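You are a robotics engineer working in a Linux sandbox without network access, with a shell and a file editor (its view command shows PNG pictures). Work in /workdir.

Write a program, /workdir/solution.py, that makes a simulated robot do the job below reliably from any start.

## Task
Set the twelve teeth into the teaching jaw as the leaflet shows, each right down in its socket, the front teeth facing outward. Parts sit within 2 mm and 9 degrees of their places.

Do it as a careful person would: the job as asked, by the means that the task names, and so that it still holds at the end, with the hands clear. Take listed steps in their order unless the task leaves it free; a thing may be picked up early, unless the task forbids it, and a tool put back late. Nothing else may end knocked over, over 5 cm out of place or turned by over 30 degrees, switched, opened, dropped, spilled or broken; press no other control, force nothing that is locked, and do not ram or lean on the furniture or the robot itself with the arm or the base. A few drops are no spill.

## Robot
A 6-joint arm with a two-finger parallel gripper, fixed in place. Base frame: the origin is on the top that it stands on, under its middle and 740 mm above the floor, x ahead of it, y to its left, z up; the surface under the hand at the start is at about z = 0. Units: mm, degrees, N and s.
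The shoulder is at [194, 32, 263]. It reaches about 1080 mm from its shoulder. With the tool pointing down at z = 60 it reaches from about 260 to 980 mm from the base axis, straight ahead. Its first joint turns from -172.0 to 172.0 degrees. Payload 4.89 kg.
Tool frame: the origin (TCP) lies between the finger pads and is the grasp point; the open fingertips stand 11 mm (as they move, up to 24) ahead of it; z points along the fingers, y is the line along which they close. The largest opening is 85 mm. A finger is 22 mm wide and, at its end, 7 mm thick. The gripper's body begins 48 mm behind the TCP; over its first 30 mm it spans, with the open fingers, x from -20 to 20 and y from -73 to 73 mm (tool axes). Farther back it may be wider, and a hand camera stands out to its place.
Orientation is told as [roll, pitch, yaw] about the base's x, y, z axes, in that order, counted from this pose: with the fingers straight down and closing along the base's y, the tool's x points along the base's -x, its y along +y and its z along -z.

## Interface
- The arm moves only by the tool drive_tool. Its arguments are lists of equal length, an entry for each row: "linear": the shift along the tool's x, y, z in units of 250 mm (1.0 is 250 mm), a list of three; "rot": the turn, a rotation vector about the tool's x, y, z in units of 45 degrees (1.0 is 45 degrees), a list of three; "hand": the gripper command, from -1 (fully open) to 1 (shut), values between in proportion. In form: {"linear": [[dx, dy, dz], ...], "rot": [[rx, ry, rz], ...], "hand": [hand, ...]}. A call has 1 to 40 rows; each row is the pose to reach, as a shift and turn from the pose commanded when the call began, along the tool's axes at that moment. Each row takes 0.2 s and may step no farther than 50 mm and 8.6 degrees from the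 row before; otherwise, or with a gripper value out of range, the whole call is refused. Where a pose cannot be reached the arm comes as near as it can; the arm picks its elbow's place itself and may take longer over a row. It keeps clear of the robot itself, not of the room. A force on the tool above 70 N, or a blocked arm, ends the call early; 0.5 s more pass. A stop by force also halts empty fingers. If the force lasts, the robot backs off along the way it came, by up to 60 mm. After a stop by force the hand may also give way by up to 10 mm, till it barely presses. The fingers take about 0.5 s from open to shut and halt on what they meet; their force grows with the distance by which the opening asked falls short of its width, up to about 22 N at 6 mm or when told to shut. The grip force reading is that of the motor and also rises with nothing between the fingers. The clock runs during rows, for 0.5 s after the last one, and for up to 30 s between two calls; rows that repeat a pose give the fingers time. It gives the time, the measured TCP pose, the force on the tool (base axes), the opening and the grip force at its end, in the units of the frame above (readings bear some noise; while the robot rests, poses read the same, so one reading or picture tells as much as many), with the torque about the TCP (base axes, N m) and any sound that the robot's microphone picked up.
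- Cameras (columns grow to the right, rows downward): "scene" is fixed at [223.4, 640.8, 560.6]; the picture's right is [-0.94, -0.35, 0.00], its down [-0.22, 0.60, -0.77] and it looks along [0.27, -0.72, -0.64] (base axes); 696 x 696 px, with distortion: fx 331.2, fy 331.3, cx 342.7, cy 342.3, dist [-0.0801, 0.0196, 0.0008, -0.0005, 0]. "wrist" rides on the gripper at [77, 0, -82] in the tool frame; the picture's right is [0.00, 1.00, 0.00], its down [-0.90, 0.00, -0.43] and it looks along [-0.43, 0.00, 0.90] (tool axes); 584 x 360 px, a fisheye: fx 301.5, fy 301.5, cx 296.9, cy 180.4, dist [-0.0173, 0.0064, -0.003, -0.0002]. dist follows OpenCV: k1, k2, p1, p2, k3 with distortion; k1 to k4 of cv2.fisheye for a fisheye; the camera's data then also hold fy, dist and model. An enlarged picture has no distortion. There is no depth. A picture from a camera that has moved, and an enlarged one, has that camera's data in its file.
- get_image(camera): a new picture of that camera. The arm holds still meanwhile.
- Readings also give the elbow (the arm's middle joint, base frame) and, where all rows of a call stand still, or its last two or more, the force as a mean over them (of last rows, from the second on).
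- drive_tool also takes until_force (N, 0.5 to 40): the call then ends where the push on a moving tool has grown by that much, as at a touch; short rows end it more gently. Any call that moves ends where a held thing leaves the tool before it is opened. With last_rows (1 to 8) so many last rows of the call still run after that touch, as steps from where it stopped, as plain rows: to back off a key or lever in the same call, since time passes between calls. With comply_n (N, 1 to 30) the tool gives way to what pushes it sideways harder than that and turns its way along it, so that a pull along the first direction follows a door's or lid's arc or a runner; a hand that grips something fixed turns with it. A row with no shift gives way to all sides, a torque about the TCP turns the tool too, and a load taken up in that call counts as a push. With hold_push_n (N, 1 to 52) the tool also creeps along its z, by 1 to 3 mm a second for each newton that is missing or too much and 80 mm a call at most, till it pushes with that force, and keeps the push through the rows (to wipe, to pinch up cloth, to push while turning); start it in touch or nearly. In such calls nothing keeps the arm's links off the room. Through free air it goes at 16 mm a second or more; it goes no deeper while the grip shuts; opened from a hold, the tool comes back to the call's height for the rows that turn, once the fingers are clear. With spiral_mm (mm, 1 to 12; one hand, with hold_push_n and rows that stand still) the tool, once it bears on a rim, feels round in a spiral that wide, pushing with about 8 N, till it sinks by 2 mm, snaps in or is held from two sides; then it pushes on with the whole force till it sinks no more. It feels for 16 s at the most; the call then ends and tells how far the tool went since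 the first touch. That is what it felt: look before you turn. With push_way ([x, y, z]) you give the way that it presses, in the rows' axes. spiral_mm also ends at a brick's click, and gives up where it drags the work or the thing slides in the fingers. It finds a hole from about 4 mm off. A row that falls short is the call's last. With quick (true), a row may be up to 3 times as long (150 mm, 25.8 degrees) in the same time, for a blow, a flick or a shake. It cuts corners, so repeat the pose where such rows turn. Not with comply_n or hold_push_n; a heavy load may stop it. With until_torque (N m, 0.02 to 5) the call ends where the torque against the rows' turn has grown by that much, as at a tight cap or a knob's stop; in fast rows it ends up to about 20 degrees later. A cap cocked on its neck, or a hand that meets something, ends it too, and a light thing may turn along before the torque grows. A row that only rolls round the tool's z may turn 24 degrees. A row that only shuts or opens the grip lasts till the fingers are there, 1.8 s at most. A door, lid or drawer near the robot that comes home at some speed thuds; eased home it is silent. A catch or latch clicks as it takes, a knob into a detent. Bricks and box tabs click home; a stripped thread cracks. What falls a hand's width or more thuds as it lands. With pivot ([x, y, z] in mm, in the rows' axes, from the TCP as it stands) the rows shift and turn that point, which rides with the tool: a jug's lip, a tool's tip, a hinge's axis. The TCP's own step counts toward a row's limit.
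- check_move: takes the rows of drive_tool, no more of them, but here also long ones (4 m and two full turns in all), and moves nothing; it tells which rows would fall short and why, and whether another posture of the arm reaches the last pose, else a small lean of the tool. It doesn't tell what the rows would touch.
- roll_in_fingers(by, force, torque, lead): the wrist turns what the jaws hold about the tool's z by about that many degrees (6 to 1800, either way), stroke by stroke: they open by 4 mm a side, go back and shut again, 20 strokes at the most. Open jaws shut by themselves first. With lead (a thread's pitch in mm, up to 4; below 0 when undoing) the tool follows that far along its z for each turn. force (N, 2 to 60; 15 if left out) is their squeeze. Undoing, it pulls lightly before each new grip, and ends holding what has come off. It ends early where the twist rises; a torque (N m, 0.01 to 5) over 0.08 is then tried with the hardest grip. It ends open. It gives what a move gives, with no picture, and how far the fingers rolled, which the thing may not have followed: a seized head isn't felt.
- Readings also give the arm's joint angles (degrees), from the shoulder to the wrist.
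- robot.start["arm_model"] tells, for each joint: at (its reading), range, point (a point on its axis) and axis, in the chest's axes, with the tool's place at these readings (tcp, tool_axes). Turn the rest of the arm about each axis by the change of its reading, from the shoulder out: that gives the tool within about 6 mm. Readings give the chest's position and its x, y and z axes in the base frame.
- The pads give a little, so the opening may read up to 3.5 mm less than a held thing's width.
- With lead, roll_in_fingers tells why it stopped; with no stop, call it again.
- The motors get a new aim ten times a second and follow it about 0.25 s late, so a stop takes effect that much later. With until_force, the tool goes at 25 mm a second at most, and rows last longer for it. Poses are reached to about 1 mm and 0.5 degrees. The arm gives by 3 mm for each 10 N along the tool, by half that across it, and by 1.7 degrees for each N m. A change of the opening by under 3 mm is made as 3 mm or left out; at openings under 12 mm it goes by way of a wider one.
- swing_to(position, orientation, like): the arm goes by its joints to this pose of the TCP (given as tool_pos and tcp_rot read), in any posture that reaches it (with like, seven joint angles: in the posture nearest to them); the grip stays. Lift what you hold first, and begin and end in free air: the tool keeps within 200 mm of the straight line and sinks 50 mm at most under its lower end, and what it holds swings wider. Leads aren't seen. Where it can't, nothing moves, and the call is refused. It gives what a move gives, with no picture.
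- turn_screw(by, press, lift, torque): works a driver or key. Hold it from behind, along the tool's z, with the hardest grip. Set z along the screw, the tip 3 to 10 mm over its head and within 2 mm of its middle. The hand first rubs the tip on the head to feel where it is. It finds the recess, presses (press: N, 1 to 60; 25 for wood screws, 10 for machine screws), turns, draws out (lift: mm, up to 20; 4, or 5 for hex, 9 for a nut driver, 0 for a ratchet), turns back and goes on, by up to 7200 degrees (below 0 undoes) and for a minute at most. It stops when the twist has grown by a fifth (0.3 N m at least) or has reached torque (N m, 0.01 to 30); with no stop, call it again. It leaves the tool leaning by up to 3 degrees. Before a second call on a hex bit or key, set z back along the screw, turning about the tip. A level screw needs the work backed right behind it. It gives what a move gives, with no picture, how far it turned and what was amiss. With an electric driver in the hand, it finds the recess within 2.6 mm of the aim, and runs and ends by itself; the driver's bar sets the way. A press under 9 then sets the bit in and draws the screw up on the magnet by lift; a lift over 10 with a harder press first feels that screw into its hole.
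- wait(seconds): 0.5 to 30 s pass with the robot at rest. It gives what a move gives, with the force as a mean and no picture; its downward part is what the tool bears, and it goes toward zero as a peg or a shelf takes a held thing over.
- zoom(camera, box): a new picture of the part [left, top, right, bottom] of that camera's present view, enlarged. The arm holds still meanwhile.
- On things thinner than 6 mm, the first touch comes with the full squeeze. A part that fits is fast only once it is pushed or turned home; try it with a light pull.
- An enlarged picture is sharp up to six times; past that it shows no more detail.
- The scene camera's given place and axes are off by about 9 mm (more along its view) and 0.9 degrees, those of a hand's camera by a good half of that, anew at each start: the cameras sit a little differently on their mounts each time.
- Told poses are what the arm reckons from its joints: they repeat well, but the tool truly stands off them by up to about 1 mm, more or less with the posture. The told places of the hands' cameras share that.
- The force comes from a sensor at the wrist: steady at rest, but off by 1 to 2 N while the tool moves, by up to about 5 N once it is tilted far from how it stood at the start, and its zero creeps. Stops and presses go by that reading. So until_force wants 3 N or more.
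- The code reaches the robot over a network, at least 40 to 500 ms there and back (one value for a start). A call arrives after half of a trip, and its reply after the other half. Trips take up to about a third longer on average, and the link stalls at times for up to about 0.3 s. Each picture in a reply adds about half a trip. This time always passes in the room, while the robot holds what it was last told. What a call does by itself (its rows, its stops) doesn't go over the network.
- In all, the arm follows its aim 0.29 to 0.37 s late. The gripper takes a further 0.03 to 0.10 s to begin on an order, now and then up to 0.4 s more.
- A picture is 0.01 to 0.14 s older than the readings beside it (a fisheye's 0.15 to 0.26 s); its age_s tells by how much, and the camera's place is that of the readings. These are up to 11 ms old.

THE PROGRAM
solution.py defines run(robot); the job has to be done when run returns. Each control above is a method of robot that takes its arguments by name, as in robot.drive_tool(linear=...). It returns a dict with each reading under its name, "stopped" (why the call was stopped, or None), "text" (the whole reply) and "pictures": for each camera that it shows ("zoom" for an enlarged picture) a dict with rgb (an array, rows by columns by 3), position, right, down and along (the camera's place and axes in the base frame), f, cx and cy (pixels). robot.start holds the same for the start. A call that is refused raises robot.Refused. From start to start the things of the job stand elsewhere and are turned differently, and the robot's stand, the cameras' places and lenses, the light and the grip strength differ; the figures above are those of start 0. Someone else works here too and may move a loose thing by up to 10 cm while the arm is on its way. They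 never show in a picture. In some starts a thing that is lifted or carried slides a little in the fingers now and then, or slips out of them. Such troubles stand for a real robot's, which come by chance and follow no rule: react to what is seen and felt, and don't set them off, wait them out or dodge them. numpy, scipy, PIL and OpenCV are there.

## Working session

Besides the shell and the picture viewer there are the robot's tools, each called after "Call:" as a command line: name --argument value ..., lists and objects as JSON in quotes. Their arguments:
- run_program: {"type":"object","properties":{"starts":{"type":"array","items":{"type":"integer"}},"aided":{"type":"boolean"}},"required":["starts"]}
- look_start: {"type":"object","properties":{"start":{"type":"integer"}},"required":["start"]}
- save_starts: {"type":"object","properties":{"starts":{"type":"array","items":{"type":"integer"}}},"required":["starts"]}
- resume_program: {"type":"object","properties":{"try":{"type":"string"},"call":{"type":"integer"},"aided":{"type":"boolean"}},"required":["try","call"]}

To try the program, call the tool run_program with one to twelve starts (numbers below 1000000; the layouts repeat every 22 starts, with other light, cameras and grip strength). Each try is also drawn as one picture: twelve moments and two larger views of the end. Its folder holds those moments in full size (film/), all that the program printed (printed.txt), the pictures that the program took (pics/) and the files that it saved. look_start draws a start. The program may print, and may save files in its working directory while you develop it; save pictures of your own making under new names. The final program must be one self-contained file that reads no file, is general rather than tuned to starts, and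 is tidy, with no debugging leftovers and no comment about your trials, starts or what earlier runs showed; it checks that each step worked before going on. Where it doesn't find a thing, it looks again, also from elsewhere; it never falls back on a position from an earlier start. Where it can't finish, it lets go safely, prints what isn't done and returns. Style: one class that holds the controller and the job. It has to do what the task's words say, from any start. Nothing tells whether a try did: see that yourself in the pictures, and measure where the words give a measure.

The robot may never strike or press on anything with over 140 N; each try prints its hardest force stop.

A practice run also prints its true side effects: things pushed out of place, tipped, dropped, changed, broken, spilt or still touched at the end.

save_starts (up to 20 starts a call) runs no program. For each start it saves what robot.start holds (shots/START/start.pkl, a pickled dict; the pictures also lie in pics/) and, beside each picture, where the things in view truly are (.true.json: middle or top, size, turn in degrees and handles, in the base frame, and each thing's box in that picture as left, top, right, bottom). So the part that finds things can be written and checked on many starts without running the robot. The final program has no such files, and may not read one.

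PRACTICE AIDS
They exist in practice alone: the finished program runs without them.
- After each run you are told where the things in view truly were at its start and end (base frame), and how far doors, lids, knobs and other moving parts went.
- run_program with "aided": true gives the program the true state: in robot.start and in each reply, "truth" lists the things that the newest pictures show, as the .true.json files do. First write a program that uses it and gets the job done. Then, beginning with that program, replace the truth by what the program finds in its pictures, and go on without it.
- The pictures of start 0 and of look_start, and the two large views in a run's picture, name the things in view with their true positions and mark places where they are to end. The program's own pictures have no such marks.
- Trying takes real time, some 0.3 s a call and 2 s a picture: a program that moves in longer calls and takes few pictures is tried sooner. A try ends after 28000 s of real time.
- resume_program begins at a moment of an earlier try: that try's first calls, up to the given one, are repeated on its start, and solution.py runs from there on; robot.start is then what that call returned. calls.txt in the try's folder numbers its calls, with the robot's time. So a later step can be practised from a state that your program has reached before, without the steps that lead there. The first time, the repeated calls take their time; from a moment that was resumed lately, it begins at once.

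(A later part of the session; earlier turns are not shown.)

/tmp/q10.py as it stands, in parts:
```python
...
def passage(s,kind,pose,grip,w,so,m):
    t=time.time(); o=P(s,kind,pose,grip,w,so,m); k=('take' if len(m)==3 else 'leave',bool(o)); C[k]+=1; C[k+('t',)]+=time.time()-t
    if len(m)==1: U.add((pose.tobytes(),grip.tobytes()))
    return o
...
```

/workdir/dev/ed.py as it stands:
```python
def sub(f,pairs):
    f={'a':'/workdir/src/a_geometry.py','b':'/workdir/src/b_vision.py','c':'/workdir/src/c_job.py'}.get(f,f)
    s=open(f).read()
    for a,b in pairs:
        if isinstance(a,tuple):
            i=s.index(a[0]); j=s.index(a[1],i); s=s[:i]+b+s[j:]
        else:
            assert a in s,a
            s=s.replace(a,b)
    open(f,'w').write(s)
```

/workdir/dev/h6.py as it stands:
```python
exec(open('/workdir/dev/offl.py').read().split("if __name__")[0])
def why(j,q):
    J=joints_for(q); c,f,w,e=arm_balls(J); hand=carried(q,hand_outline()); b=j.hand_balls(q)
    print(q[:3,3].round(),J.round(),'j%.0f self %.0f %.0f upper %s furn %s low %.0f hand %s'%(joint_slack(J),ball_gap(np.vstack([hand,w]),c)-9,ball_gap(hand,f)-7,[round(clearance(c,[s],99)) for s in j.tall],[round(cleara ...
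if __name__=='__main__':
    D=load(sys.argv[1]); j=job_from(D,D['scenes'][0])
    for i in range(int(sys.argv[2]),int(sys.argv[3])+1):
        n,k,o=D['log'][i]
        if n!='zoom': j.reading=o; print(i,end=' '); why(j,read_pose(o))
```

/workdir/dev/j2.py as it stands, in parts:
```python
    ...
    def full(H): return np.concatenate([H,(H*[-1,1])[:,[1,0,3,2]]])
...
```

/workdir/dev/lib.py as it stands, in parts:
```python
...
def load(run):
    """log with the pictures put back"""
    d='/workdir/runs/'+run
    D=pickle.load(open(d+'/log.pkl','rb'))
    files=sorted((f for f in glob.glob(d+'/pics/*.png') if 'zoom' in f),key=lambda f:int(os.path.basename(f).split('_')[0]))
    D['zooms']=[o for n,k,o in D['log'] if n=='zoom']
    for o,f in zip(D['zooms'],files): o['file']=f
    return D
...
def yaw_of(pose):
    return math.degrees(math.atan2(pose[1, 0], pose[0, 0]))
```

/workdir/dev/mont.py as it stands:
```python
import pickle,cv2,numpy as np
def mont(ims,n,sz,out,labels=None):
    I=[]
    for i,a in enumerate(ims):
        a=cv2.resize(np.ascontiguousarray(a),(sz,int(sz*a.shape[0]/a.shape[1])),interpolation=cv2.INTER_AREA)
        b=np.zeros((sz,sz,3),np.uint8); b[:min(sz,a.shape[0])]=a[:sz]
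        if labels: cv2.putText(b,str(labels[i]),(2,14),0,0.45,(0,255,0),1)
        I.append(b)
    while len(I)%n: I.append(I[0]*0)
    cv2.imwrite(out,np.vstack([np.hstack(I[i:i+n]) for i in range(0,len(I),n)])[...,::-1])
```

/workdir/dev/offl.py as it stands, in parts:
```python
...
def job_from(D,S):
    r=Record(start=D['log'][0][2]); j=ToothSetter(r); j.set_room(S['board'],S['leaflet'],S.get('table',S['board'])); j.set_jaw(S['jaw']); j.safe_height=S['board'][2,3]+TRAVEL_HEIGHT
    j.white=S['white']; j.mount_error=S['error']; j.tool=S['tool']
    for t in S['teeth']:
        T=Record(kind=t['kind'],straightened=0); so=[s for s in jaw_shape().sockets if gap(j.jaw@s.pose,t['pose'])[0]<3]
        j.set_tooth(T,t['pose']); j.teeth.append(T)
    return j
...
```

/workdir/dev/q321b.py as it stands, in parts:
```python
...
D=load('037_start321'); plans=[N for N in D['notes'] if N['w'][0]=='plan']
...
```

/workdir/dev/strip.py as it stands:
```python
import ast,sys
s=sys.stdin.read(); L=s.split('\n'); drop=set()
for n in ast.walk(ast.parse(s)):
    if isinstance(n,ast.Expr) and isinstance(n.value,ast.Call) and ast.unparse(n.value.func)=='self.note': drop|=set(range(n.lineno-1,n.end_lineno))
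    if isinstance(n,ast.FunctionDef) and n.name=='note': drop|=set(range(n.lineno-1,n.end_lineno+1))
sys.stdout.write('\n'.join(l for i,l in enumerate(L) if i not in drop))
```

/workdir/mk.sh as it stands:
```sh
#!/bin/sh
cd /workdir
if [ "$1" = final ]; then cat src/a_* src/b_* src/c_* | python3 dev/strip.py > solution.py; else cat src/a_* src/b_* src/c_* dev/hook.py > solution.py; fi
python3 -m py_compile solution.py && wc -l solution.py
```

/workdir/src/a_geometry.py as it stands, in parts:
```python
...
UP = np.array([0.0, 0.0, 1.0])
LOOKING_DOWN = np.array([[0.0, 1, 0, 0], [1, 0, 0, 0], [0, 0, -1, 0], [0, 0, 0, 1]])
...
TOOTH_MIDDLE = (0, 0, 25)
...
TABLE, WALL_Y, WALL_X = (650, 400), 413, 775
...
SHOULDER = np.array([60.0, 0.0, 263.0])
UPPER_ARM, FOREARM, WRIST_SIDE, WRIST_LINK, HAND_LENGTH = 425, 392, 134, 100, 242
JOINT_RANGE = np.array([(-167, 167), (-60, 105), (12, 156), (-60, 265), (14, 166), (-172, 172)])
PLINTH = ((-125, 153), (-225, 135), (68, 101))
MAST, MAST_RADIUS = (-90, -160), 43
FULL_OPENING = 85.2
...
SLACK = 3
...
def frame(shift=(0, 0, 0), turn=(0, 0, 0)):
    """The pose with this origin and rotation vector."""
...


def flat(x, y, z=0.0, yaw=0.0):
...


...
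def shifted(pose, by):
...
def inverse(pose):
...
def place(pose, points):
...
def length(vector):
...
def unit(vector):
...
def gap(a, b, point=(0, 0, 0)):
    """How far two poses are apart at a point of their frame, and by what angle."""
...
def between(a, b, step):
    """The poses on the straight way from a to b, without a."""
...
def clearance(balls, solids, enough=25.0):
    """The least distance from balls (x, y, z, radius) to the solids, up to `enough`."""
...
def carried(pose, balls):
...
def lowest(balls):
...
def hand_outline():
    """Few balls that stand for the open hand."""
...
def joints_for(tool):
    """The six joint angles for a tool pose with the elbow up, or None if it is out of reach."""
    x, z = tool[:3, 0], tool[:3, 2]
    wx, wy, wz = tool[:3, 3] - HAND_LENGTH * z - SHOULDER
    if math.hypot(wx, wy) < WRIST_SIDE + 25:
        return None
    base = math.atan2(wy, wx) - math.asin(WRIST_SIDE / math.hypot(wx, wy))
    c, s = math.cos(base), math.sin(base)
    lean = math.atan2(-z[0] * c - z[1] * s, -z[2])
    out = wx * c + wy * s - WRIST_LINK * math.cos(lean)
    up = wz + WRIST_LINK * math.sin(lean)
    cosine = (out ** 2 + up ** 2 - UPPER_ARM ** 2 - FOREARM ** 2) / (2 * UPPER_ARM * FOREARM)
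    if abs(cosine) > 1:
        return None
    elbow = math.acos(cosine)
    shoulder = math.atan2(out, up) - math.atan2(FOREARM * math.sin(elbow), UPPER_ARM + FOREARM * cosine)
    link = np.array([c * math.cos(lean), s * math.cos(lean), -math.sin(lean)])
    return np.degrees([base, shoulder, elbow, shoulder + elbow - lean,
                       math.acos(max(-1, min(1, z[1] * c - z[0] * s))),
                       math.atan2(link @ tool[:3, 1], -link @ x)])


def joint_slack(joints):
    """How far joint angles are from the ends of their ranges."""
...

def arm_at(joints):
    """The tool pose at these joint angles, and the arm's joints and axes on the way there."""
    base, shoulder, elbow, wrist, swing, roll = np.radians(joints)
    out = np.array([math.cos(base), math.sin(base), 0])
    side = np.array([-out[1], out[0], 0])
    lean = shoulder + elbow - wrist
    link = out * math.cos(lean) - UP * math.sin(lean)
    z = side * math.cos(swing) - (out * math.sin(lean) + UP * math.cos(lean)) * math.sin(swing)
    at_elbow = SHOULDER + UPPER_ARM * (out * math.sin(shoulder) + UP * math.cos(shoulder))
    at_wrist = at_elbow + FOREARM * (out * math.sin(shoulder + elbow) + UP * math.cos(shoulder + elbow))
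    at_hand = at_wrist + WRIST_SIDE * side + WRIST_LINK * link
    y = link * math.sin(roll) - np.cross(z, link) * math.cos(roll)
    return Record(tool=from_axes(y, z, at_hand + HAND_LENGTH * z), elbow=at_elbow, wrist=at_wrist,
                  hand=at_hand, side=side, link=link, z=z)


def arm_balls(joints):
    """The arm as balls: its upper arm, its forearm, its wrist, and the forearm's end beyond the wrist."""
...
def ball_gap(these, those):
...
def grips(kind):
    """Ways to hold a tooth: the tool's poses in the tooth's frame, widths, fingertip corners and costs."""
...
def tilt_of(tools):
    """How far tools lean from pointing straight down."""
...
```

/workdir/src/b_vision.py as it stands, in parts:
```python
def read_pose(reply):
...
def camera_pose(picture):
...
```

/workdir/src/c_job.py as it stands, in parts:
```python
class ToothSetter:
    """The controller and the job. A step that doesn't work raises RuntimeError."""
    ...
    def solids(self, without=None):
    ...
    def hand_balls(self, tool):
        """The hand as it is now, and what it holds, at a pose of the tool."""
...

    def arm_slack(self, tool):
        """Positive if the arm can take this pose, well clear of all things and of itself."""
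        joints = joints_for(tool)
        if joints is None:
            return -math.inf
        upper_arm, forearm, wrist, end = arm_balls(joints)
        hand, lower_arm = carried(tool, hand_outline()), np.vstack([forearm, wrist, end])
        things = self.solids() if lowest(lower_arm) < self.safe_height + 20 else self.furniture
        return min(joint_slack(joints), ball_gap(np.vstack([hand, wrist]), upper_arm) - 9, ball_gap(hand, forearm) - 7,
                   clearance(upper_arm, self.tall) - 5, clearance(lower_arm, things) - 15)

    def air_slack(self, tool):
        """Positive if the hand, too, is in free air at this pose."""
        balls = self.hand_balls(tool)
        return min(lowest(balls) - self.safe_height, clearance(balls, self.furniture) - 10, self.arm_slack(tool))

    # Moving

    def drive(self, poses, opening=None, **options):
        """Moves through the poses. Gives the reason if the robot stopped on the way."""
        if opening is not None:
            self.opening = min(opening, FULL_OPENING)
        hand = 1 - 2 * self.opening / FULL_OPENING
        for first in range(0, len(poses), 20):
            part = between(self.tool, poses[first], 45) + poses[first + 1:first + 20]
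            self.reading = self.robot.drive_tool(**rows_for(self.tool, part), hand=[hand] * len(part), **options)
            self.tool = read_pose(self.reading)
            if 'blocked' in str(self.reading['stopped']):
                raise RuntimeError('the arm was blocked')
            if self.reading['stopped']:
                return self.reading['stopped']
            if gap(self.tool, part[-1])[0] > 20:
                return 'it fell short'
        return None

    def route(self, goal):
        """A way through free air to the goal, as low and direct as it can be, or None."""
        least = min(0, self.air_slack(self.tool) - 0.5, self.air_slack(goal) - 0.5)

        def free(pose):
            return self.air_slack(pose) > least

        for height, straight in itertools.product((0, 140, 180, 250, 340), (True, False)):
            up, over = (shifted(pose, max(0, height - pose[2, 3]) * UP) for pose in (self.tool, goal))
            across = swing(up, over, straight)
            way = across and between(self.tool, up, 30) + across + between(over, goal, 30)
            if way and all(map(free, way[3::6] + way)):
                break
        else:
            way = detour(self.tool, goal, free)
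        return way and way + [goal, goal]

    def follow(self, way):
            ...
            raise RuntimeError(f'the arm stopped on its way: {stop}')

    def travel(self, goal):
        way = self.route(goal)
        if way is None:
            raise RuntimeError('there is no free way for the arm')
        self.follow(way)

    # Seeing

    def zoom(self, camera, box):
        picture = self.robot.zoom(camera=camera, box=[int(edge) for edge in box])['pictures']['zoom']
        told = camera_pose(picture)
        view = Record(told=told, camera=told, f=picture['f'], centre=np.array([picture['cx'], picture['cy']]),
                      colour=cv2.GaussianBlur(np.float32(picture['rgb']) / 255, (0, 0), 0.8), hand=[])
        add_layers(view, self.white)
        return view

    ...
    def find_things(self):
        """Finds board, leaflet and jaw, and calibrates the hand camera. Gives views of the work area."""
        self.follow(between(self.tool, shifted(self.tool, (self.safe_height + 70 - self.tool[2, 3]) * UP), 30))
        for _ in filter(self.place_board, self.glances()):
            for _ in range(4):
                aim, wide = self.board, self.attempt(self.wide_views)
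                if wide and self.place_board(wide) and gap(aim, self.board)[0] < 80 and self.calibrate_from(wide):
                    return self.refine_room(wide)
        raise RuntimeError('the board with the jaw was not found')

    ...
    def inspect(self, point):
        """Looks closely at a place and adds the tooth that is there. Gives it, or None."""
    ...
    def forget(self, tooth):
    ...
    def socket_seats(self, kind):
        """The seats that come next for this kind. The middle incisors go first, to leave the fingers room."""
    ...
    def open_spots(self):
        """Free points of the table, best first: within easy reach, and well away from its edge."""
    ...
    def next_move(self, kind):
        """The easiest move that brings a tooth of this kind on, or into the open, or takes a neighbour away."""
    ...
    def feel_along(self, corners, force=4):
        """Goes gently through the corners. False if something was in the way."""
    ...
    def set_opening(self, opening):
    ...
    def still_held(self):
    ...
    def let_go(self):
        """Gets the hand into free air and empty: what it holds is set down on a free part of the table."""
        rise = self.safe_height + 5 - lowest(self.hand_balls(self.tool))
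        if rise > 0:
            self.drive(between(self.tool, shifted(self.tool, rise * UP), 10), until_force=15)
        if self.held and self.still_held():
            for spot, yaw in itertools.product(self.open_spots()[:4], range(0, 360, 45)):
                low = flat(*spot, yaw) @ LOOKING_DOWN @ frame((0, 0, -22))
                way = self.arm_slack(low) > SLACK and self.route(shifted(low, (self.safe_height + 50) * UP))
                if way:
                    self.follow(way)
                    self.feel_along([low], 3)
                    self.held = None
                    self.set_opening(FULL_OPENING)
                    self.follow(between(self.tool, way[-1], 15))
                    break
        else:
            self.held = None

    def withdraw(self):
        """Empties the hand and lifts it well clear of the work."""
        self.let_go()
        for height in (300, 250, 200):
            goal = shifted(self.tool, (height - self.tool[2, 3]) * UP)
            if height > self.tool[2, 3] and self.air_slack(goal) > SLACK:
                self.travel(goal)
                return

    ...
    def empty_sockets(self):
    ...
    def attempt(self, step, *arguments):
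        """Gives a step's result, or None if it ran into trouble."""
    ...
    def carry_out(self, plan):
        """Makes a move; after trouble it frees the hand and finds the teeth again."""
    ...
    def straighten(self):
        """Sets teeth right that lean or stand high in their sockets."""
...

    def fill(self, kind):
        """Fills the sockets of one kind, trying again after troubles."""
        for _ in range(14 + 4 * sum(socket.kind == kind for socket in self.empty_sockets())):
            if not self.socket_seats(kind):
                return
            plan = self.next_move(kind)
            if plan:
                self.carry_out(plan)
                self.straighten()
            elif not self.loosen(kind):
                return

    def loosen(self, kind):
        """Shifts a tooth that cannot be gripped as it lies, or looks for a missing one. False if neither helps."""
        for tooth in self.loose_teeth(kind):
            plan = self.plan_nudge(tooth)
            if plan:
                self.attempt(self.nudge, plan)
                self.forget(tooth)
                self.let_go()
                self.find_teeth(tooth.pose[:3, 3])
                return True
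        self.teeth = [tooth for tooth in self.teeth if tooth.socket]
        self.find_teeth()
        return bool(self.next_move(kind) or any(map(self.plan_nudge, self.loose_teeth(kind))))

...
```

View /workdir/runs/047_start503/film.png

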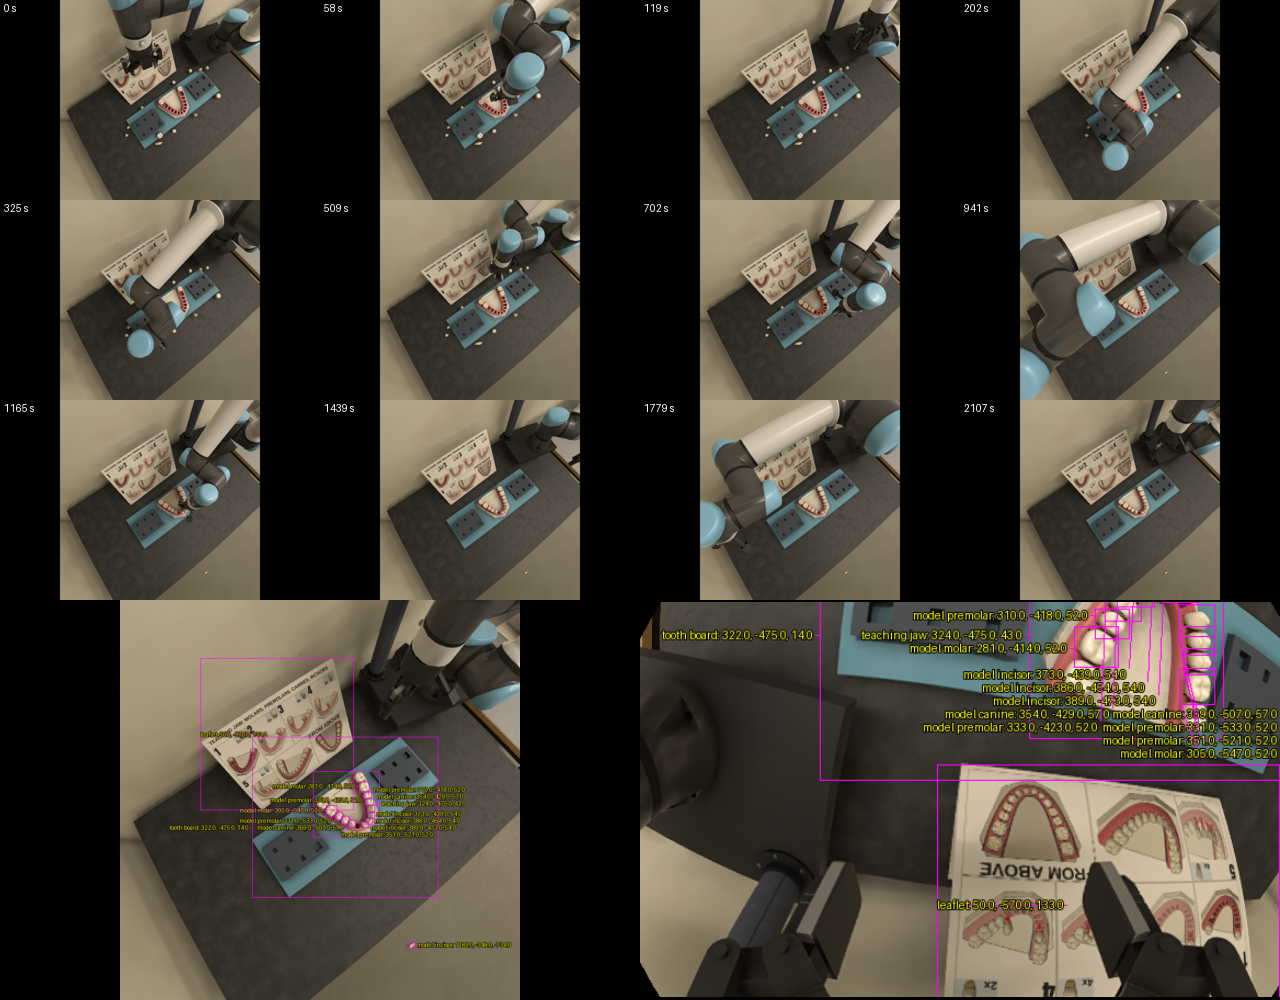

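```bash
cd /workdir && cat dev/slips.py; cat dev/offl.py; cat dev/calm.py | head -30; time python3 dev/slips.py 2>&1 | tail -60
```

```text
exec(open('/workdir/dev/lib.py').read())
# every slip in all dev logs: where it happened, the speed then, the carried time before
tot=0
for d in sorted(glob.glob('/workdir/runs/0[1-9]*_start*')):
    if not os.path.exists(d+'/log.pkl'): continue
    try: D=pickle.load(open(d+'/log.pkl','rb'))
    except Exception as e: continue
    if not isinstance(D,dict) or 'log' not in D: continue
    L=D['log']; prev=None; t0=None; held=0; out=[]; n=0
    for i,(nm,k,o) in enumerate(L):
        if nm!='drive_tool': continue
        if k['hand'][0]>0.99 and o['opening']>5 and t0 is None: t0=o['time_s']; i0=i; n+=1
        st=str(o.get('stopped'))
        if 'left the tool' in st:
            row=int(st.split('row ')[1].split(':')[0]); lin=np.vstack([[0,0,0],k['linear']])*250
            step=length(np.diff(lin,axis=0))
            out.append(f"  call {i} (+{i-i0}) t+{o['time_s']-(t0 or 0):.1f} row {row}/{len(step)} steps {np.round(step[max(0,row-4):row])} pos {np.round(o['tool_pos'])} tilt {tilt_of(read_pose(o)):.0f}")
        if t0 is not None and (o['opening']<4 or k['hand'][0]<0.99): held+=o['time_s']-t0; t0=None
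    print(os.path.basename(d),'grips',n,'held s',round(held)); 
    for s in out: print(s)
exec(open('/workdir/dev/lib.py').read())
def job_from(D,S):
    r=Record(start=D['log'][0][2]); j=ToothSetter(r); j.set_room(S['board'],S['leaflet'],S.get('table',S['board'])); j.set_jaw(S['jaw']); j.safe_height=S['board'][2,3]+TRAVEL_HEIGHT
    j.white=S['white']; j.mount_error=S['error']; j.tool=S['tool']
    for t in S['teeth']:
        T=Record(kind=t['kind'],straightened=0); so=[s for s in jaw_shape().sockets if gap(j.jaw@s.pose,t['pose'])[0]<3]
        j.set_tooth(T,t['pose']); j.teeth.append(T)
    return j
def simulate(j,verbose=True):
    ok=True
    for kind in TEETH:
        for _ in range(14):
            if not j.socket_seats(kind): break
            t=time.time(); p=j.next_move(kind)
            if p is None: print(kind,'NO PLAN %.1fs'%(time.time()-t),[(place(inverse(j.board),place(x.pose,TOOTH_MIDDLE)).round(),x.pose[2,:3]) for x in j.teeth if x.kind==kind and not x.socket]); ok=False; break
            g=inverse(p.tooth.pose)@p.take.empty[0]
            if verbose or p.cost>45 or time.time()-t>3: print(p.tooth.kind,'socket' if p.seat.socket else p.seat.depth,'cost %.0f w %.1f open %.1f tilts %.0f %.0f'%(p.cost,p.width,p.take.opening,tilt_of(p.take.empty[0]),tilt_of(p.seat.pose@g)),'y',g[:3,1],'tip',place(g,(0,0,fingertip(p.width))),'%.1fs'%(time.time()-t))
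            j.set_tooth(p.tooth,shifted(p.seat.pose,-p.seat.short*UP))
    return ok
if __name__=='__main__':
    for run in sys.argv[1:]:
        D=load(run); print('==',run); simulate(job_from(D,D['scenes'][0] if D.get('scenes') else D['state']),len(sys.argv)==2)
exec(open('/workdir/dev/replay.py').read().split("if __name__")[0])
runs=[os.path.basename(d) for d in sorted(glob.glob('/workdir/runs/028_*')+glob.glob('/workdir/runs/03[347]_*'))][int(sys.argv[1])::2]
al=align; sm=solve_mount
for run in runs:
    if run.endswith('312'): continue
    D,r,j=rigged(run); sc={}; ms=[]
    def align(*a,**k):
        f=al(*a,**k)
        if len(a[4])==5: sc[r.i]=max(sc.get(r.i,0),f.score)
        return f
    def solve_mount(*a): o=sm(*a); ms.append(o); return o
    j.refine_room=lambda w:None; t=time.time()
    try: j.find_things()
    except Exception as e: print('EXC',repr(e))
    print(run[9:],np.array(list(sc.values())),'miss %.2f'%ms[-1][2],ms[-1][0][:3,3].round(1),'diff %.2f'%gap(j.mount_error,D['state']['error'])[0],'%.0fs'%(time.time()-t))
037_start313 grips 15 held s 288
037_start314 grips 18 held s 350
037_start315 grips 16 held s 327
037_start320 grips 16 held s 329
037_start321 grips 17 held s 334
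037_start322 grips 14 held s 292
037_start324 grips 18 held s 380
  call 353 (+2) t+5.9 row 11/19 steps [22. 22. 22. 22.] pos [ 640. -123.  139.] tilt 0
037_start325 grips 18 held s 380
037_start326 grips 17 held s 349
038_start311 grips 0 held s 0
038_start312 grips 0 held s 0
038_start330 grips 0 held s 0
038_start331 grips 0 held s 0
038_start333 grips 0 held s 0
038_start334 grips 0 held s 0
038_start338 grips 0 held s 0
038_start339 grips 0 held s 0
038_start340 grips 0 held s 0
038_start341 grips 0 held s 0
038_start349 grips 0 held s 0
038_start351 grips 0 held s 0
039_start352 grips 0 held s 0
039_start355 grips 0 held s 0
039_start362 grips 0 held s 0
039_start369 grips 0 held s 0
040_start338 grips 16 held s 279
040_start357 grips 18 held s 347
  call 216 (+2) t+5.2 row 7/20 steps [15. 15. 15. 15.] pos [ 477. -590.  140.] tilt 0
  call 277 (+3) t+10.5 row 11/15 steps [12. 12. 12. 12.] pos [ 340. -485.  141.] tilt 0
040_start358 grips 17 held s 356
040_start359 grips 19 held s 366
  call 434 (+2) t+5.4 row 7/19 steps [18. 18. 18. 18.] pos [ 401. -210.  141.] tilt 0
  call 799 (+3) t+10.2 row 7/20 steps [4. 4. 4. 4.] pos [ 722. -223.  140.] tilt 39
040_start365 grips 15 held s 298
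040_start366 grips 14 held s 287
040_start368 grips 13 held s 235
040_start370 grips 17 held s 316
040_start371 grips 14 held s 293
040_start377 grips 18 held s 329
040_start379 grips 15 held s 280
040_start387 grips 17 held s 352
045_start359 grips 0 held s 0
045_start370 grips 0 held s 0
046_start359 grips 16 held s 316
046_start396 grips 13 held s 281
046_start397 grips 16 held s 271
  call 181 (+1) t+2.8 row 12/12 steps [10. 10. 10.  0.] pos [ 226. -410.  129.] tilt 31
  call 403 (+1) t+1.6 row 6/11 steps [ 8.  0. 10. 10.] pos [ 697. -430.   96.] tilt 0
046_start398 grips 13 held s 263
046_start400 grips 14 held s 278
046_start401 grips 16 held s 299
046_start405 grips 14 held s 291
046_start407 grips 17 held s 315
  call 410 (+2) t+5.1 row 7/19 steps [18. 18. 18. 18.] pos [613. 150. 139.] tilt 0
046_start408 grips 16 held s 313
046_start409 grips 17 held s 331
  call 330 (+1) t+3.0 row 12/12 steps [10. 10. 10.  0.] pos [ 887. -242.  139.] tilt 1
046_start411 grips 13 held s 262
046_start416 grips 14 held s 281
real	0m5.743s
user	0m5.221s
sys	0m0.322s
```

```bash
cd /workdir && cat > dev/slips2.py <<'E'
exec(open('/workdir/dev/lib.py').read())
for d in sorted(glob.glob('/workdir/runs/0[1-9]*_start*')):
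    if not os.path.exists(d+'/log.pkl'): continue
    try: D=pickle.load(open(d+'/log.pkl','rb'))
    except Exception as e: continue
    if not isinstance(D,dict) or 'notes' not in D: continue
    L=D['log']; N=D['notes']
    for i,(nm,k,o) in enumerate(L):
        st=str(o.get('stopped'))
        if 'left the tool' in st:
            row=int(st.split('row ')[1].split(':')[0]); lin=np.vstack([[0,0,0],k['linear']])*250
            step=length(np.diff(lin,axis=0))
            pl=[n for n in N if n['w'][0]=='plan' and n['call']<i][-1]
            gr=[n for n in N if n['w'][0]=='grip' and n['call']<i][-1]
            g=inverse(pl['pose'])@gr['tool']
            f=[n for n in N if n['w'][0]=='found' and n['call']>i]
            p=np.array(o['tool_pos']); q=place(f[0]['pose'],TOOTH_MIDDLE) if f else p*np.nan
            tb=D['state'].get('table',D['state']['board'])
            inl=lambda x:(TABLE-abs(place(inverse(tb),x)[:2])).min()
            print(os.path.basename(d)[:12].ljust(12),i,pl['w'][1][:4],'axis',g[:3,1].round(1),'v %3.0f'%(5*step[max(0,row-3)]),'z %.0f tilt %2.0f'%(p[2],tilt_of(read_pose(o))),'went %3.0f'%length((q-p)[:2]),'inland %.0f -> %.0f'%(inl(p),inl(q)),'open %.1f'%o['opening'])
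E
python3 dev/slips2.py; cat runs/047_start503/printed.txt; awk '$1>385 && $1<425' runs/047_start503/calls.txt | tr '\n' ';'
```

```text
017_start3   280 prem axis [ 0.  1. -0.] v  48 z 140 tilt  0 went  71 inland 293 -> 276 open 0.0
017_start3   318 prem axis [ 0.2 -0.   1. ] v 105 z 256 tilt 11 went 139 inland 289 -> 221 open 0.0
024_start28  355 prem axis [-0. -1. -0.] v 147 z 259 tilt 30 went 473 inland 194 -> 296 open 0.0
028_start114 218 prem axis [ 0.  1. -0.] v 124 z 139 tilt  0 went 111 inland 329 -> 234 open 0.0
028_start114 388 prem axis [ 1.  0. -0.] v 106 z 125 tilt  8 went  47 inland 166 -> 127 open 0.0
028_start123 241 prem axis [0. 1. 0.] v  89 z 141 tilt  0 went 160 inland 381 -> 227 open 0.0
034_start211 864 inci axis [-0.  1.  0.] v  49 z 119 tilt  0 went  23 inland 122 -> 134 open 0.0
034_start212 243 mola axis [-1.   0.3  0. ] v  46 z 120 tilt 29 went 112 inland 238 -> 130 open 0.0
034_start214 388 inci axis [-0.  1. -0.] v  50 z 139 tilt  0 went  37 inland 356 -> 392 open 0.0
034_start215 178 mola axis [-0.  1. -0.] v  49 z 141 tilt  1 went 123 inland 254 -> 179 open 0.0
034_start215 247 prem axis [ 0. -1.  0.] v  49 z 116 tilt  0 went  54 inland 355 -> 309 open 0.0
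034_start215 340 prem axis [ 0. -1. -0.] v  83 z 141 tilt 50 went 728 inland 115 -> 193 open 0.0
034_start220 160 mola axis [-0.  1.  0.] v  44 z 139 tilt  1 went  66 inland 267 -> 256 open 0.0
034_start220 437 inci axis [0. 1. 0.] v  50 z 127 tilt  0 went  38 inland 291 -> 299 open 0.0
034_start220 521 inci axis [ 0.  1. -0.] v  42 z 139 tilt  0 went  58 inland 212 -> 270 open 0.0
034_start220 548 inci axis [0. 1. 0.] v  28 z 140 tilt 45 went  25 inland 175 -> 182 open 0.0
034_start223 333 cani axis [-0.  1.  0.] v  84 z 125 tilt  8 went  34 inland 331 -> 362 open 0.0
037_start324 353 inci axis [ 0. -1. -0.] v 109 z 139 tilt  0 went  65 inland 307 -> 287 open 0.0
040_start357 216 prem axis [-0.  1. -0.] v  76 z 140 tilt  0 went 265 inland 316 -> 176 open 0.0
040_start357 277 prem axis [-0.  1.  0.] v  61 z 141 tilt  0 went 165 inland 366 -> 288 open 0.0
040_start359 434 prem axis [0. 1. 0.] v  91 z 141 tilt  0 went  20 inland 309 -> 329 open 0.0
040_start359 799 mola axis [ 1. -0. -0.] v  18 z 140 tilt 39 went 179 inland 253 -> 77 open 0.0
046_start397 181 mola axis [-0. -1. -0.] v  50 z 129 tilt 31 went   8 inland 236 -> 237 open 0.0
046_start397 403 inci axis [ 0. -1.  0.] v   0 z 96 tilt  0 went   4 inland 297 -> 293 open 0.0
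046_start407 410 inci axis [ 0.  1. -0.] v  92 z 139 tilt  0 went  10 inland 300 -> 293 open 0.0
046_start409 330 inci axis [ 0.  1. -0.] v  50 z 139 tilt  1 went  49 inland 288 -> 284 open 0.0
Trouble: the arm stopped on its way: stopped in row 11: the held thing left the tool; the commanded pose is now the measured one.
Not done, not right in their sockets: incisor.
386 997.7 s drive_tool;387 999.8 s drive_tool;388 999.9 s zoom;389 1004.8 s drive_tool;390 1009.5 s drive_tool;391 1011.0 s drive_tool;392 1011.1 s zoom;393 1016.0 s drive_tool;394 1020.3 s drive_tool;395 1020.3 s zoom;396 1025.2 s drive_tool;397 1028.9 s drive_tool;398 1029.0 s zoom;399 1033.9 s drive_tool;400 1038.6 s drive_tool;401 1040.5 s drive_tool;402 1040.6 s zoom;403 1045.5 s drive_tool;404 1048.8 s drive_tool;405 1048.9 s zoom;406 1054.3 s drive_tool;407 1055.4 s drive_tool;408 1057.1 s drive_tool;409 1057.2 s zoom;410 1061.6 s drive_tool;411 1063.1 s drive_tool;412 1066.2 s drive_tool;413 1070.3 s drive_tool;414 1070.4 s zoom;415 1073.4 s drive_tool;416 1073.5 s zoom;417 1077.5 s drive_tool;418 1078.8 s drive_tool;419 1080.9 s drive_tool;420 1081.0 s zoom;421 1085.9 s drive_tool;422 1089.6 s drive_tool;423 1089.7 s zoom;424 1093.1 s drive_tool;
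```

```bash
cd /workdir && cat > /tmp/b.py <<'E'
exec(open('/workdir/dev/h6.py').read().split("if __name__=='")[0])
D=load('046_start398')
P=[n for n in D['notes'] if n['w'][0]=='plan']
k=[i for i,n in enumerate(P) if n['w'][2]>100][0]; print(P[k]['text'])
j=job_from(D,D['scenes'][k]); print(j.board[:3,3],j.leaflet[:3,3],yaw_of(j.leaflet),j.jaw[:3,3])
for i in range(P[k]['call'],P[k]['call']+14):
    n,kk,o=D['log'][i]
    if n!='zoom': j.reading=o; print(i,len(kk['hand']),end=' '); why(j,read_pose(o))
s=json.load(open('runs/047_start508/pics/000_wrist.json'))
print({k:v for k,v in s.items() if k!='dist'})
for f in (448,453):
    p=json.load(open('runs/047_start508/pics/%d_zoom.json'%f)); T=camera_pose(p)@inverse(j.mount); why(j,T); print(tilt_of(T))
print(p)
s=pickle.load(open('shots/502/start.pkl','rb')); jj=ToothSetter(Record(start=s)); why(jj,jj.tool)
E
python3 /tmp/b.py
```

```text
plan incisor 119.90 11 17.30 30.30 53.25
[ 570.75 -208.5    -0.03] [ 593.48 -405.82   -0.03] -173.12621553109045 [ 576.55 -266.3    49.97]
309 20 [ 810. -355.  120.] [ -23.   58.   70.  151.  134. -109.] j32 self 246 35 upper [99, 99, 99, 99] furn [99, 99, 99, 99, 99, 99, 99, 99, 99, 99] low 3 hand [99, 99, 99, 99, 99, 99, 93, 99, 99, 48]
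310 5 [ 835. -369.  116.] [ -22.   64.   61.  149.  139. -120.] j27 self 245 18 upper [99, 99, 99, 99] furn [99, 99, 99, 99, 99, 99, 99, 99, 99, 99] low 3 hand [99, 99, 99, 96, 99, 99, 93, 99, 99, 34]
311 3 [ 835. -369.  116.] [ -22.   64.   61.  149.  139. -120.] j27 self 245 18 upper [99, 99, 99, 99] furn [99, 99, 99, 99, 99, 99, 99, 99, 99, 99] low 3 hand [99, 99, 99, 96, 99, 99, 93, 99, 99, 35]
313 20 [ 836. -368.   25.] [ -22.   73.   58.  155.  140. -120.] j26 self 247 16 upper [99, 99, 99, 99] furn [99, 99, 99, 26, 99, 40, 52, 99, 99, 97] low -88 hand [99, 99, 99, 12, 99, 20, 2, 99, 99, 4]
314 3 [ 835. -369.   25.] [ -22.   73.   58.  155.  140. -120.] j26 self 247 16 upper [99, 99, 99, 99] furn [99, 99, 99, 26, 99, 40, 52, 99, 99, 97] low -88 hand [99, 99, 99, 13, 99, 20, 2, 99, 99, 4]
315 3 [ 835. -369.   25.] [ -22.   74.   58.  155.  140. -120.] j26 self 246 15 upper [99, 99, 99, 99] furn [99, 99, 99, 26, 99, 40, 52, 99, 99, 97] low -88 hand [99, 99, 99, 12, 99, 19, 2, 99, 99, 8]
316 13 [ 835. -368.  118.] [ -22.   64.   61.  149.  140. -120.] j26 self 245 16 upper [99, 99, 99, 99] furn [99, 99, 99, 99, 99, 99, 99, 99, 99, 99] low 5 hand [99, 99, 99, 97, 99, 99, 95, 99, 99, 36]
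317 20 [ 829. -320.  132.] [-22.  58.  59. 124. 125. -35.] j41 self 240 13 upper [99, 99, 99, 99] furn [99, 99, 99, 99, 99, 99, 99, 99, 99, 99] low 11 hand [99, 99, 99, 99, 99, 93, 99, 99, 99, 80]
318 20 [ 821. -261.  133.] [-21.  60.  46.  96. 115.  64.] j34 self 238 66 upper [99, 99, 99, 99] furn [99, 99, 99, 99, 99, 99, 99, 99, 99, 99] low 13 hand [99, 99, 99, 75, 99, 91, 99, 99, 99, 99]
319 19 [ 815. -213.  132.] [-20.  70.  24.  69. 107. 149.] j12 self 239 73 upper [99, 99, 99, 99] furn [99, 99, 99, 99, 99, 99, 99, 99, 99, 99] low 16 hand [99, 99, 99, 78, 99, 94, 99, 99, 99, 99]
321 14 [ 815. -211.   85.] [-21.  73.  24.  71. 105. 153.] j12 self 239 76 upper [99, 99, 99, 99] furn [99, 99, 99, 99, 99, 99, 99, 99, 99, 99] low -31 hand [99, 99, 99, 31, 99, 47, 59, 99, 99, 99]
{'position': [418.3, 149.0, 418.0], 'right': [0.0014, 1.0, 0.0008], 'down': [0.9025, -0.0015, 0.4308], 'along': [0.4308, 0.0001, -0.9025], 'f': 301.5, 'cx': 296.9, 'cy': 180.4, 'fy': 301.5, 'model': 'fisheye', 'age_s': 0.245}
[ 569. -256.  146.] [-53.  22. 117. 138.  60. -94.] j39 self 228 126 upper [99, 99, 99, 99] furn [99, 99, 99, 99, 99, 99, 99, 99, 99, 99] low 29 hand [99, 99, 99, 99, 99, 99, 99, 99, 99, 99]
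29.893986175624615
[ 861. -370.  121.] [-31.  75.  15.  84.  98.  86.] j3 self 238 86 upper [99, 99, 99, 99] furn [99, 99, 99, 99, 99, 99, 99, 99, 99, 76] low 4 hand [99, 99, 99, 99, 99, 99, 94, 99, 99, 56]
10.19255901660198
{'position': [909.2, -296.4, 190.5], 'right': [0.8801, -0.4604, -0.1158], 'down': [-0.3322, -0.7715, 0.5426], 'along': [-0.3392, -0.439, -0.832], 'f': 1189.4, 'cx': 220.3, 'cy': 528.6, 'age_s': 0.239}
[-178.  400.  330.] [104.  -4. 111. 107.  90. 104.] j45 self 238 96 upper [-38] furn [-6, 99, 99] low 9 hand [99, 99, 99]
```

```bash
cd /workdir && cat > /tmp/b.py <<'E'
exec(open('/workdir/dev/h6.py').read().split("if __name__=='")[0])
D=load('046_start398')
P=[n for n in D['notes'] if n['w'][0]=='plan']
k=[i for i,n in enumerate(P) if n['w'][2]>100][0]
j=job_from(D,D['scenes'][k])
p=json.load(open('runs/047_start508/pics/453_zoom.json')); T=camera_pose(p)@inverse(j.mount)
t=min(j.teeth,key=lambda t:gap(t.pose,P[k]['pose'])[0]); G=grips('incisor'); tools=t.pose@G.poses
d=abs(tools-T)[:,:3,:3].max((1,2))*100+length((tools-T)[:,:2,3])
for i in np.argsort(d)[:4]:
    print(i,d[i],tools[i][:3,3],G.costs[i],G.widths[i])
    q=j.passage('incisor',t.pose,G.poses[i],G.widths[i],j.solids(t),(13,8,5)); print(q and (q.cost,[c[:3,3] for c in q.loaded],[c[:3,3] for c in q.empty]))
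i=np.argmin(d); j.forget(t); j.held=Record(kind='incisor',in_tool=inverse(G.poses[i])); j.reading=dict(opening=G.widths[i])
print(place(T@j.held.in_tool,(0,0,23.4)))
for sh in ((0,0,0),(1,0,2),(2,1,3),(3,2,4)):
    j.tool=shifted(T,sh); why(j,j.tool); print(j.air_slack(j.tool))
    spot=j.open_spots()[0]; g=shifted(flat(*spot,0)@LOOKING_DOWN,162*UP); t0=time.time(); w=j.route(g); print(spot,w and len(w),time.time()-t0)
E
python3 /tmp/b.py
```

```text
10709 63.31931860877187 [ 847.89 -372.05   24.32] 72.3724044873104 17.59206156799565
None
10777 63.81971217906971 [ 847.2  -370.4    23.51] 65.94844969854589 17.59206156799565
None
10707 63.91494988923115 [ 847.78 -374.04   24.09] 67.0567639675167 17.59206156799565
None
10779 63.9590552536517 [ 847.1  -368.4    23.47] 71.10400867013645 17.59206156799565
None
[ 851.22 -384.26  102.78]
[ 861. -370.  121.] [-31.  75.  15.  84.  98.  86.] j3 self 238 86 upper [99, 99, 99, 99] furn [99, 99, 99, 99, 99, 99, 99, 99, 99, 76] low 3 hand [99, 99, 99, 99, 99, 99, 93, 99, 99, 34]
2.914619509737051
[549.03 -29.82  -0.03] 26 0.04398083686828613
[ 862. -370.  123.] [-31.  76.  14.  83.  98.  86.] j2 self 238 86 upper [99, 99, 99, 99] furn [99, 99, 99, 99, 99, 99, 99, 99, 99, 78] low 5 hand [99, 99, 99, 99, 99, 99, 95, 99, 99, 36]
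1.737451414699505
[549.03 -29.82  -0.03] 26 0.041933298110961914
[ 863. -369.  124.] [-31.  76.  13.  83.  98.  86.] j1 self 238 86 upper [99, 99, 99, 99] furn [99, 99, 99, 99, 99, 99, 99, 99, 99, 79] low 6 hand [99, 99, 99, 99, 99, 99, 96, 99, 99, 37]
0.9185819366833954
[549.03 -29.82  -0.03] 26 0.051000118255615234
[ 864. -368.  125.] [-31.  76.  12.  82.  98.  87.] j0 self 238 86 upper [99, 99, 99, 99] furn [99, 99, 99, 99, 99, 99, 99, 99, 99, 80] low 7 hand [99, 99, 99, 99, 99, 99, 97, 99, 99, 39]
0.04047060223035004
[549.03 -29.82  -0.03] 26 0.04333376884460449
```

```bash
cd /workdir && cat > solution.py <<'E'
def run(robot):
    print(robot.start['text'])
E
python3 - <<'E'
exec(open('/workdir/dev/lib.py').read())
import inspect; print(inspect.getsource(mont))
fs=sorted(glob.glob('/workdir/runs/047_start508/pics/*zoom.png'),key=lambda f:int(os.path.basename(f).split('_')[0]))
print(len(fs))
ims=[cv2.resize(cv2.imread(f),(300,300)) for f in fs[-8:]]
cv2.imwrite('/workdir/m1.png',np.vstack([np.hstack(ims[:4]),np.hstack(ims[4:])]))
E
```

```text
def mont(ims,n,sz,out,labels=None):
    I=[]
    for i,a in enumerate(ims):
        a=cv2.resize(np.ascontiguousarray(a),(sz,int(sz*a.shape[0]/a.shape[1])),interpolation=cv2.INTER_AREA)
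        b=np.zeros((sz,sz,3),np.uint8); b[:min(sz,a.shape[0])]=a[:sz]
        if labels: cv2.putText(b,str(labels[i]),(2,14),0,0.45,(0,255,0),1)
        I.append(b)
    while len(I)%n: I.append(I[0]*0)
    cv2.imwrite(out,np.vstack([np.hstack(I[i:i+n]) for i in range(0,len(I),n)])[...,::-1])

119
```

Call:
resume_program --try "047_start508" --call 404 --aided true

```text
start 508: the program ran to its end; ended at 1022 s after 0 calls; force stops 0; side effects: arch incisor is still touched; picture: runs/050_start508/film.png
truly, at the start (base frame, mm): teaching jaw middle [577.0, -262.0, 43.0], turned 165.0 degrees; model incisor middle [834.0, -385.0, 6.0], turned 44.0 degrees; model incisor middle [647.0, -102.0, 36.0], turned -1.0 degrees; model incisor middle [937.0, -136.0, 24.0], turned 113.0 degrees; model incisor middle [737.0, -82.0, 36.0], turned -3.0 degrees; model canine middle [242.0, -315.0, 27.0], turned 94.0 degrees; model canine middle [659.0, -63.0, 27.0], turned 90.0 degrees; model premolar middle [275.0, -370.0, 22.0], turned -166.0 degrees; model premolar middle [850.0, -97.0, 34.0], turned 130.0 degrees; model premolar middle [213.0, -265.0, 22.0], turned 53.0 degrees; model premolar middle [378.0, -307.0, 34.0], turned 33.0 degrees; model molar middle [801.0, -49.0, 22.0], turned 160.0 degrees; model molar middle [334.0, -110.0, 22.0], turned 90.0 degrees
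truly, at the end (base frame, mm): teaching jaw middle [577.0, -262.0, 43.0], turned 165.0 degrees; model incisor middle [863.0, -363.0, 102.0], turned -154.0 degrees; model incisor middle [603.0, -203.0, 54.0], turned 151.0 degrees; model incisor middle [584.0, -198.0, 54.0], turned 178.0 degrees; model incisor middle [617.0, -217.0, 54.0], turned 123.0 degrees; model canine middle [549.0, -216.0, 57.0], turned -136.0 degrees; model canine middle [625.0, -236.0, 57.0], turned 107.0 degrees; model premolar middle [519.0, -251.0, 52.0], turned 56.0 degrees; model premolar middle [633.0, -282.0, 52.0], turned 95.0 degrees; model premolar middle [630.0, -259.0, 52.0], turned 99.0 degrees; model premolar middle [534.0, -233.0, 52.0], turned -129.0 degrees; model molar middle [503.0, -276.0, 52.0], turned -121.0 degrees; model molar middle [634.0, -311.0, 52.0], turned -89.0 degrees; leaflet middle [606.0, -499.0, 133.0], turned -173.0 degrees; tooth board middle [570.0, -208.0, 14.0], turned -173.0 degrees
time_s: 1021.9
tool_pos: [862.2, -370.4, 124.0]
tcp_rot: [-7.9, -7.1, -117.0]
ft_force: [0.4, -0.4, -0.8]
ft_torque: [0.03, 0.07, -0.01]
opening: 17.3
grasp_force: 43.1
joint angles: [-31.4, 81.6, 0.0, 1.1, 75.4, 97.6, 86.6]
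elbow: [421.9, -213.0, 324.9]
joints allow a turn about the tool's z of: [80.0, -260.0]
chest position: [-0.0, -0.0, 263.0]
chest axes: [[1.0, 0.0, 0.0], [0.0, 1.0, 0.0], [0.0, 0.0, 1.0]]
```

View /workdir/m1.png

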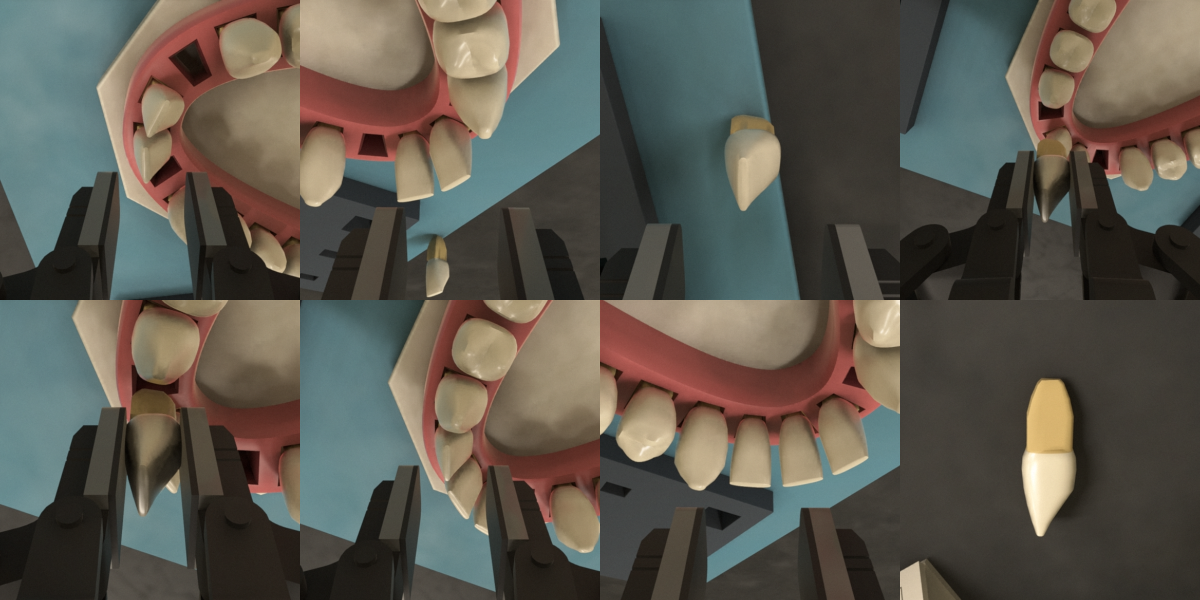

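```bash
cd /workdir
grep -n "arm_slack\|air_slack" src/*.py | cut -c1-170; cat > /tmp/e.py <<'E'
exec(open('dev/ed.py').read())
sub('a',[("(-60, 105), (12, 156)","(-60, 105), (19, 156)"),
("""    if abs(cosine) > 1:
        return None
    elbow = math.acos(cosine)
""","""    if not -1 < cosine < 1.005:
        return None
    elbow = math.acos(min(cosine, 1))
"""),
('''def arm_at(joints):''','''def unstretched(tool):
    """A pose at the very end of the arm's reach is drawn in, so that the elbow stays bent."""
    inward = unit((SHOULDER - tool[:3, 3]) * (1, 1, 0))
    for pose in (shifted(tool, step * inward) for step in range(30)):
        joints = joints_for(pose)
        if joints is not None and joints[2] > LEAST_BEND:
            return pose
    return tool


def arm_at(joints):'''),
("PLINTH = ","LEAST_BEND = 12\nPLINTH = "),
])
sub('c',[(("    def arm_slack(self, tool):","    # Moving"),'''    def arm_margins(self, tool):
        """All are positive if the arm can take this pose, well clear of all things and of itself."""
        joints = joints_for(tool)
        if joints is None:
            return np.full(5, -math.inf)
        upper_arm, forearm, wrist, end = arm_balls(joints)
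        hand, lower_arm = carried(tool, hand_outline()), np.vstack([forearm, wrist, end])
        things = self.solids() if lowest(lower_arm) < self.safe_height + 20 else self.furniture
        return np.array([joint_slack(joints), ball_gap(np.vstack([hand, wrist]), upper_arm) - 9,
                         ball_gap(hand, forearm) - 7, clearance(upper_arm, self.tall) - 5,
                         clearance(lower_arm, things) - 15])

    def air_margins(self, tool):
        """All are positive if the hand, too, is in free air at this pose."""
        balls = self.hand_balls(tool)
        return np.array([lowest(balls) - self.safe_height, clearance(balls, self.furniture) - 10,
                         *self.arm_margins(tool)])

    def arm_slack(self, tool):
        return self.arm_margins(tool).min()

    def air_slack(self, tool):
        return self.air_margins(tool).min()

'''),
("""        hand = 1 - 2 * self.opening / FULL_OPENING
""","""        hand, poses = 1 - 2 * self.opening / FULL_OPENING, [unstretched(pose) for pose in poses]
"""),
("""        least = min(0, self.air_slack(self.tool) - 0.5, self.air_slack(goal) - 0.5)

        def free(pose):
            return self.air_slack(pose) > least
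""","""        least = np.minimum(0, np.minimum(self.air_margins(self.tool), self.air_margins(goal)) - 0.5)
        least = np.minimum(least, max(least.min(), -SLACK))

        def free(pose):
            return all(self.air_margins(pose) > least)
"""),
('''    # Seeing
''','''    def raise_forearm(self):
        """Lifts the hand over all that may stand on the table. The upper arm, which may be by the mast, rests."""
        joints = joints_for(self.tool)
        way = [arm_at(joints - (0, 0, bend, bend, 0, 0)).tool for bend in range(3, 40, 3)]
        self.follow([pose for pose in way if pose[2, 3] < self.safe_height + 85])

    # Seeing
'''),
("""        self.follow(between(self.tool, shifted(self.tool, (self.safe_height + 70 - self.tool[2, 3]) * UP), 30))
""","""        self.attempt(self.raise_forearm)
"""),
(("        if self.held and self.still_held():\n            for spot","    def withdraw"),'''        if self.held and self.still_held():
            lows = (flat(*spot, yaw) @ LOOKING_DOWN @ frame((0, 0, -22))
                    for spot in self.open_spots()[:4] for yaw in range(0, 360, 45))
            ways = (self.route(shifted(low, (self.safe_height + 50) * UP))
                    for low in lows if self.arm_slack(low) > SLACK)
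            self.follow(next(filter(None, ways), []))
            top = self.tool
            self.feel_along([shifted(top, (self.board[2, 3] - 2 - lowest(self.hand_balls(top))) * UP)], 3)
            self.set_opening(FULL_OPENING)
            self.held = None
            self.follow(between(self.tool, top, 15))
        self.held = None

'''),
(("    def fill(self, kind):","    def loosen"),'''    def fill(self, kind):
        """Fills the sockets of one kind, trying again after troubles."""
        for _ in range(14 + 4 * sum(socket.kind == kind for socket in self.empty_sockets())):
            if not self.socket_seats(kind) or self.attempt(self.advance, kind) is False:
                return

    def advance(self, kind):
        """Brings a tooth of this kind one step on. False if there is no way to."""
        if self.held:
            self.let_go()
        plan = self.next_move(kind)
        if not plan:
            return self.loosen(kind)
        self.carry_out(plan)
        self.straighten()
        return True

'''),
])
E
python3 /tmp/e.py; ./mk.sh
```

```text
src/c_job.py:59:    def arm_slack(self, tool):
src/c_job.py:70:    def air_slack(self, tool):
src/c_job.py:73:        return min(lowest(balls) - self.safe_height, clearance(balls, self.furniture) - 10, self.arm_slack(tool))
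src/c_job.py:96:        least = min(0, self.air_slack(self.tool) - 0.5, self.air_slack(goal) - 0.5)
src/c_job.py:99:            return self.air_slack(pose) > least
src/c_job.py:170:            for tool in itertools.islice((tool for tool in tools if self.air_slack(tool) > SLACK), 12):
src/c_job.py:204:            if way and min(map(self.arm_slack, way)) > 0:
src/c_job.py:428:            room = min(room, (self.arm_slack(tool) + SLACK) / 2)
src/c_job.py:439:            if top is None or self.arm_slack(top) < SLACK:
src/c_job.py:609:        usable = [stance for stance in stances() if self.arm_slack(shifted(stance, middle)) > 0]
src/c_job.py:817:                way = self.arm_slack(low) > SLACK and self.route(shifted(low, (self.safe_height + 50) * UP))
src/c_job.py:833:            if height > self.tool[2, 3] and self.air_slack(goal) > SLACK:
1937 solution.py
```

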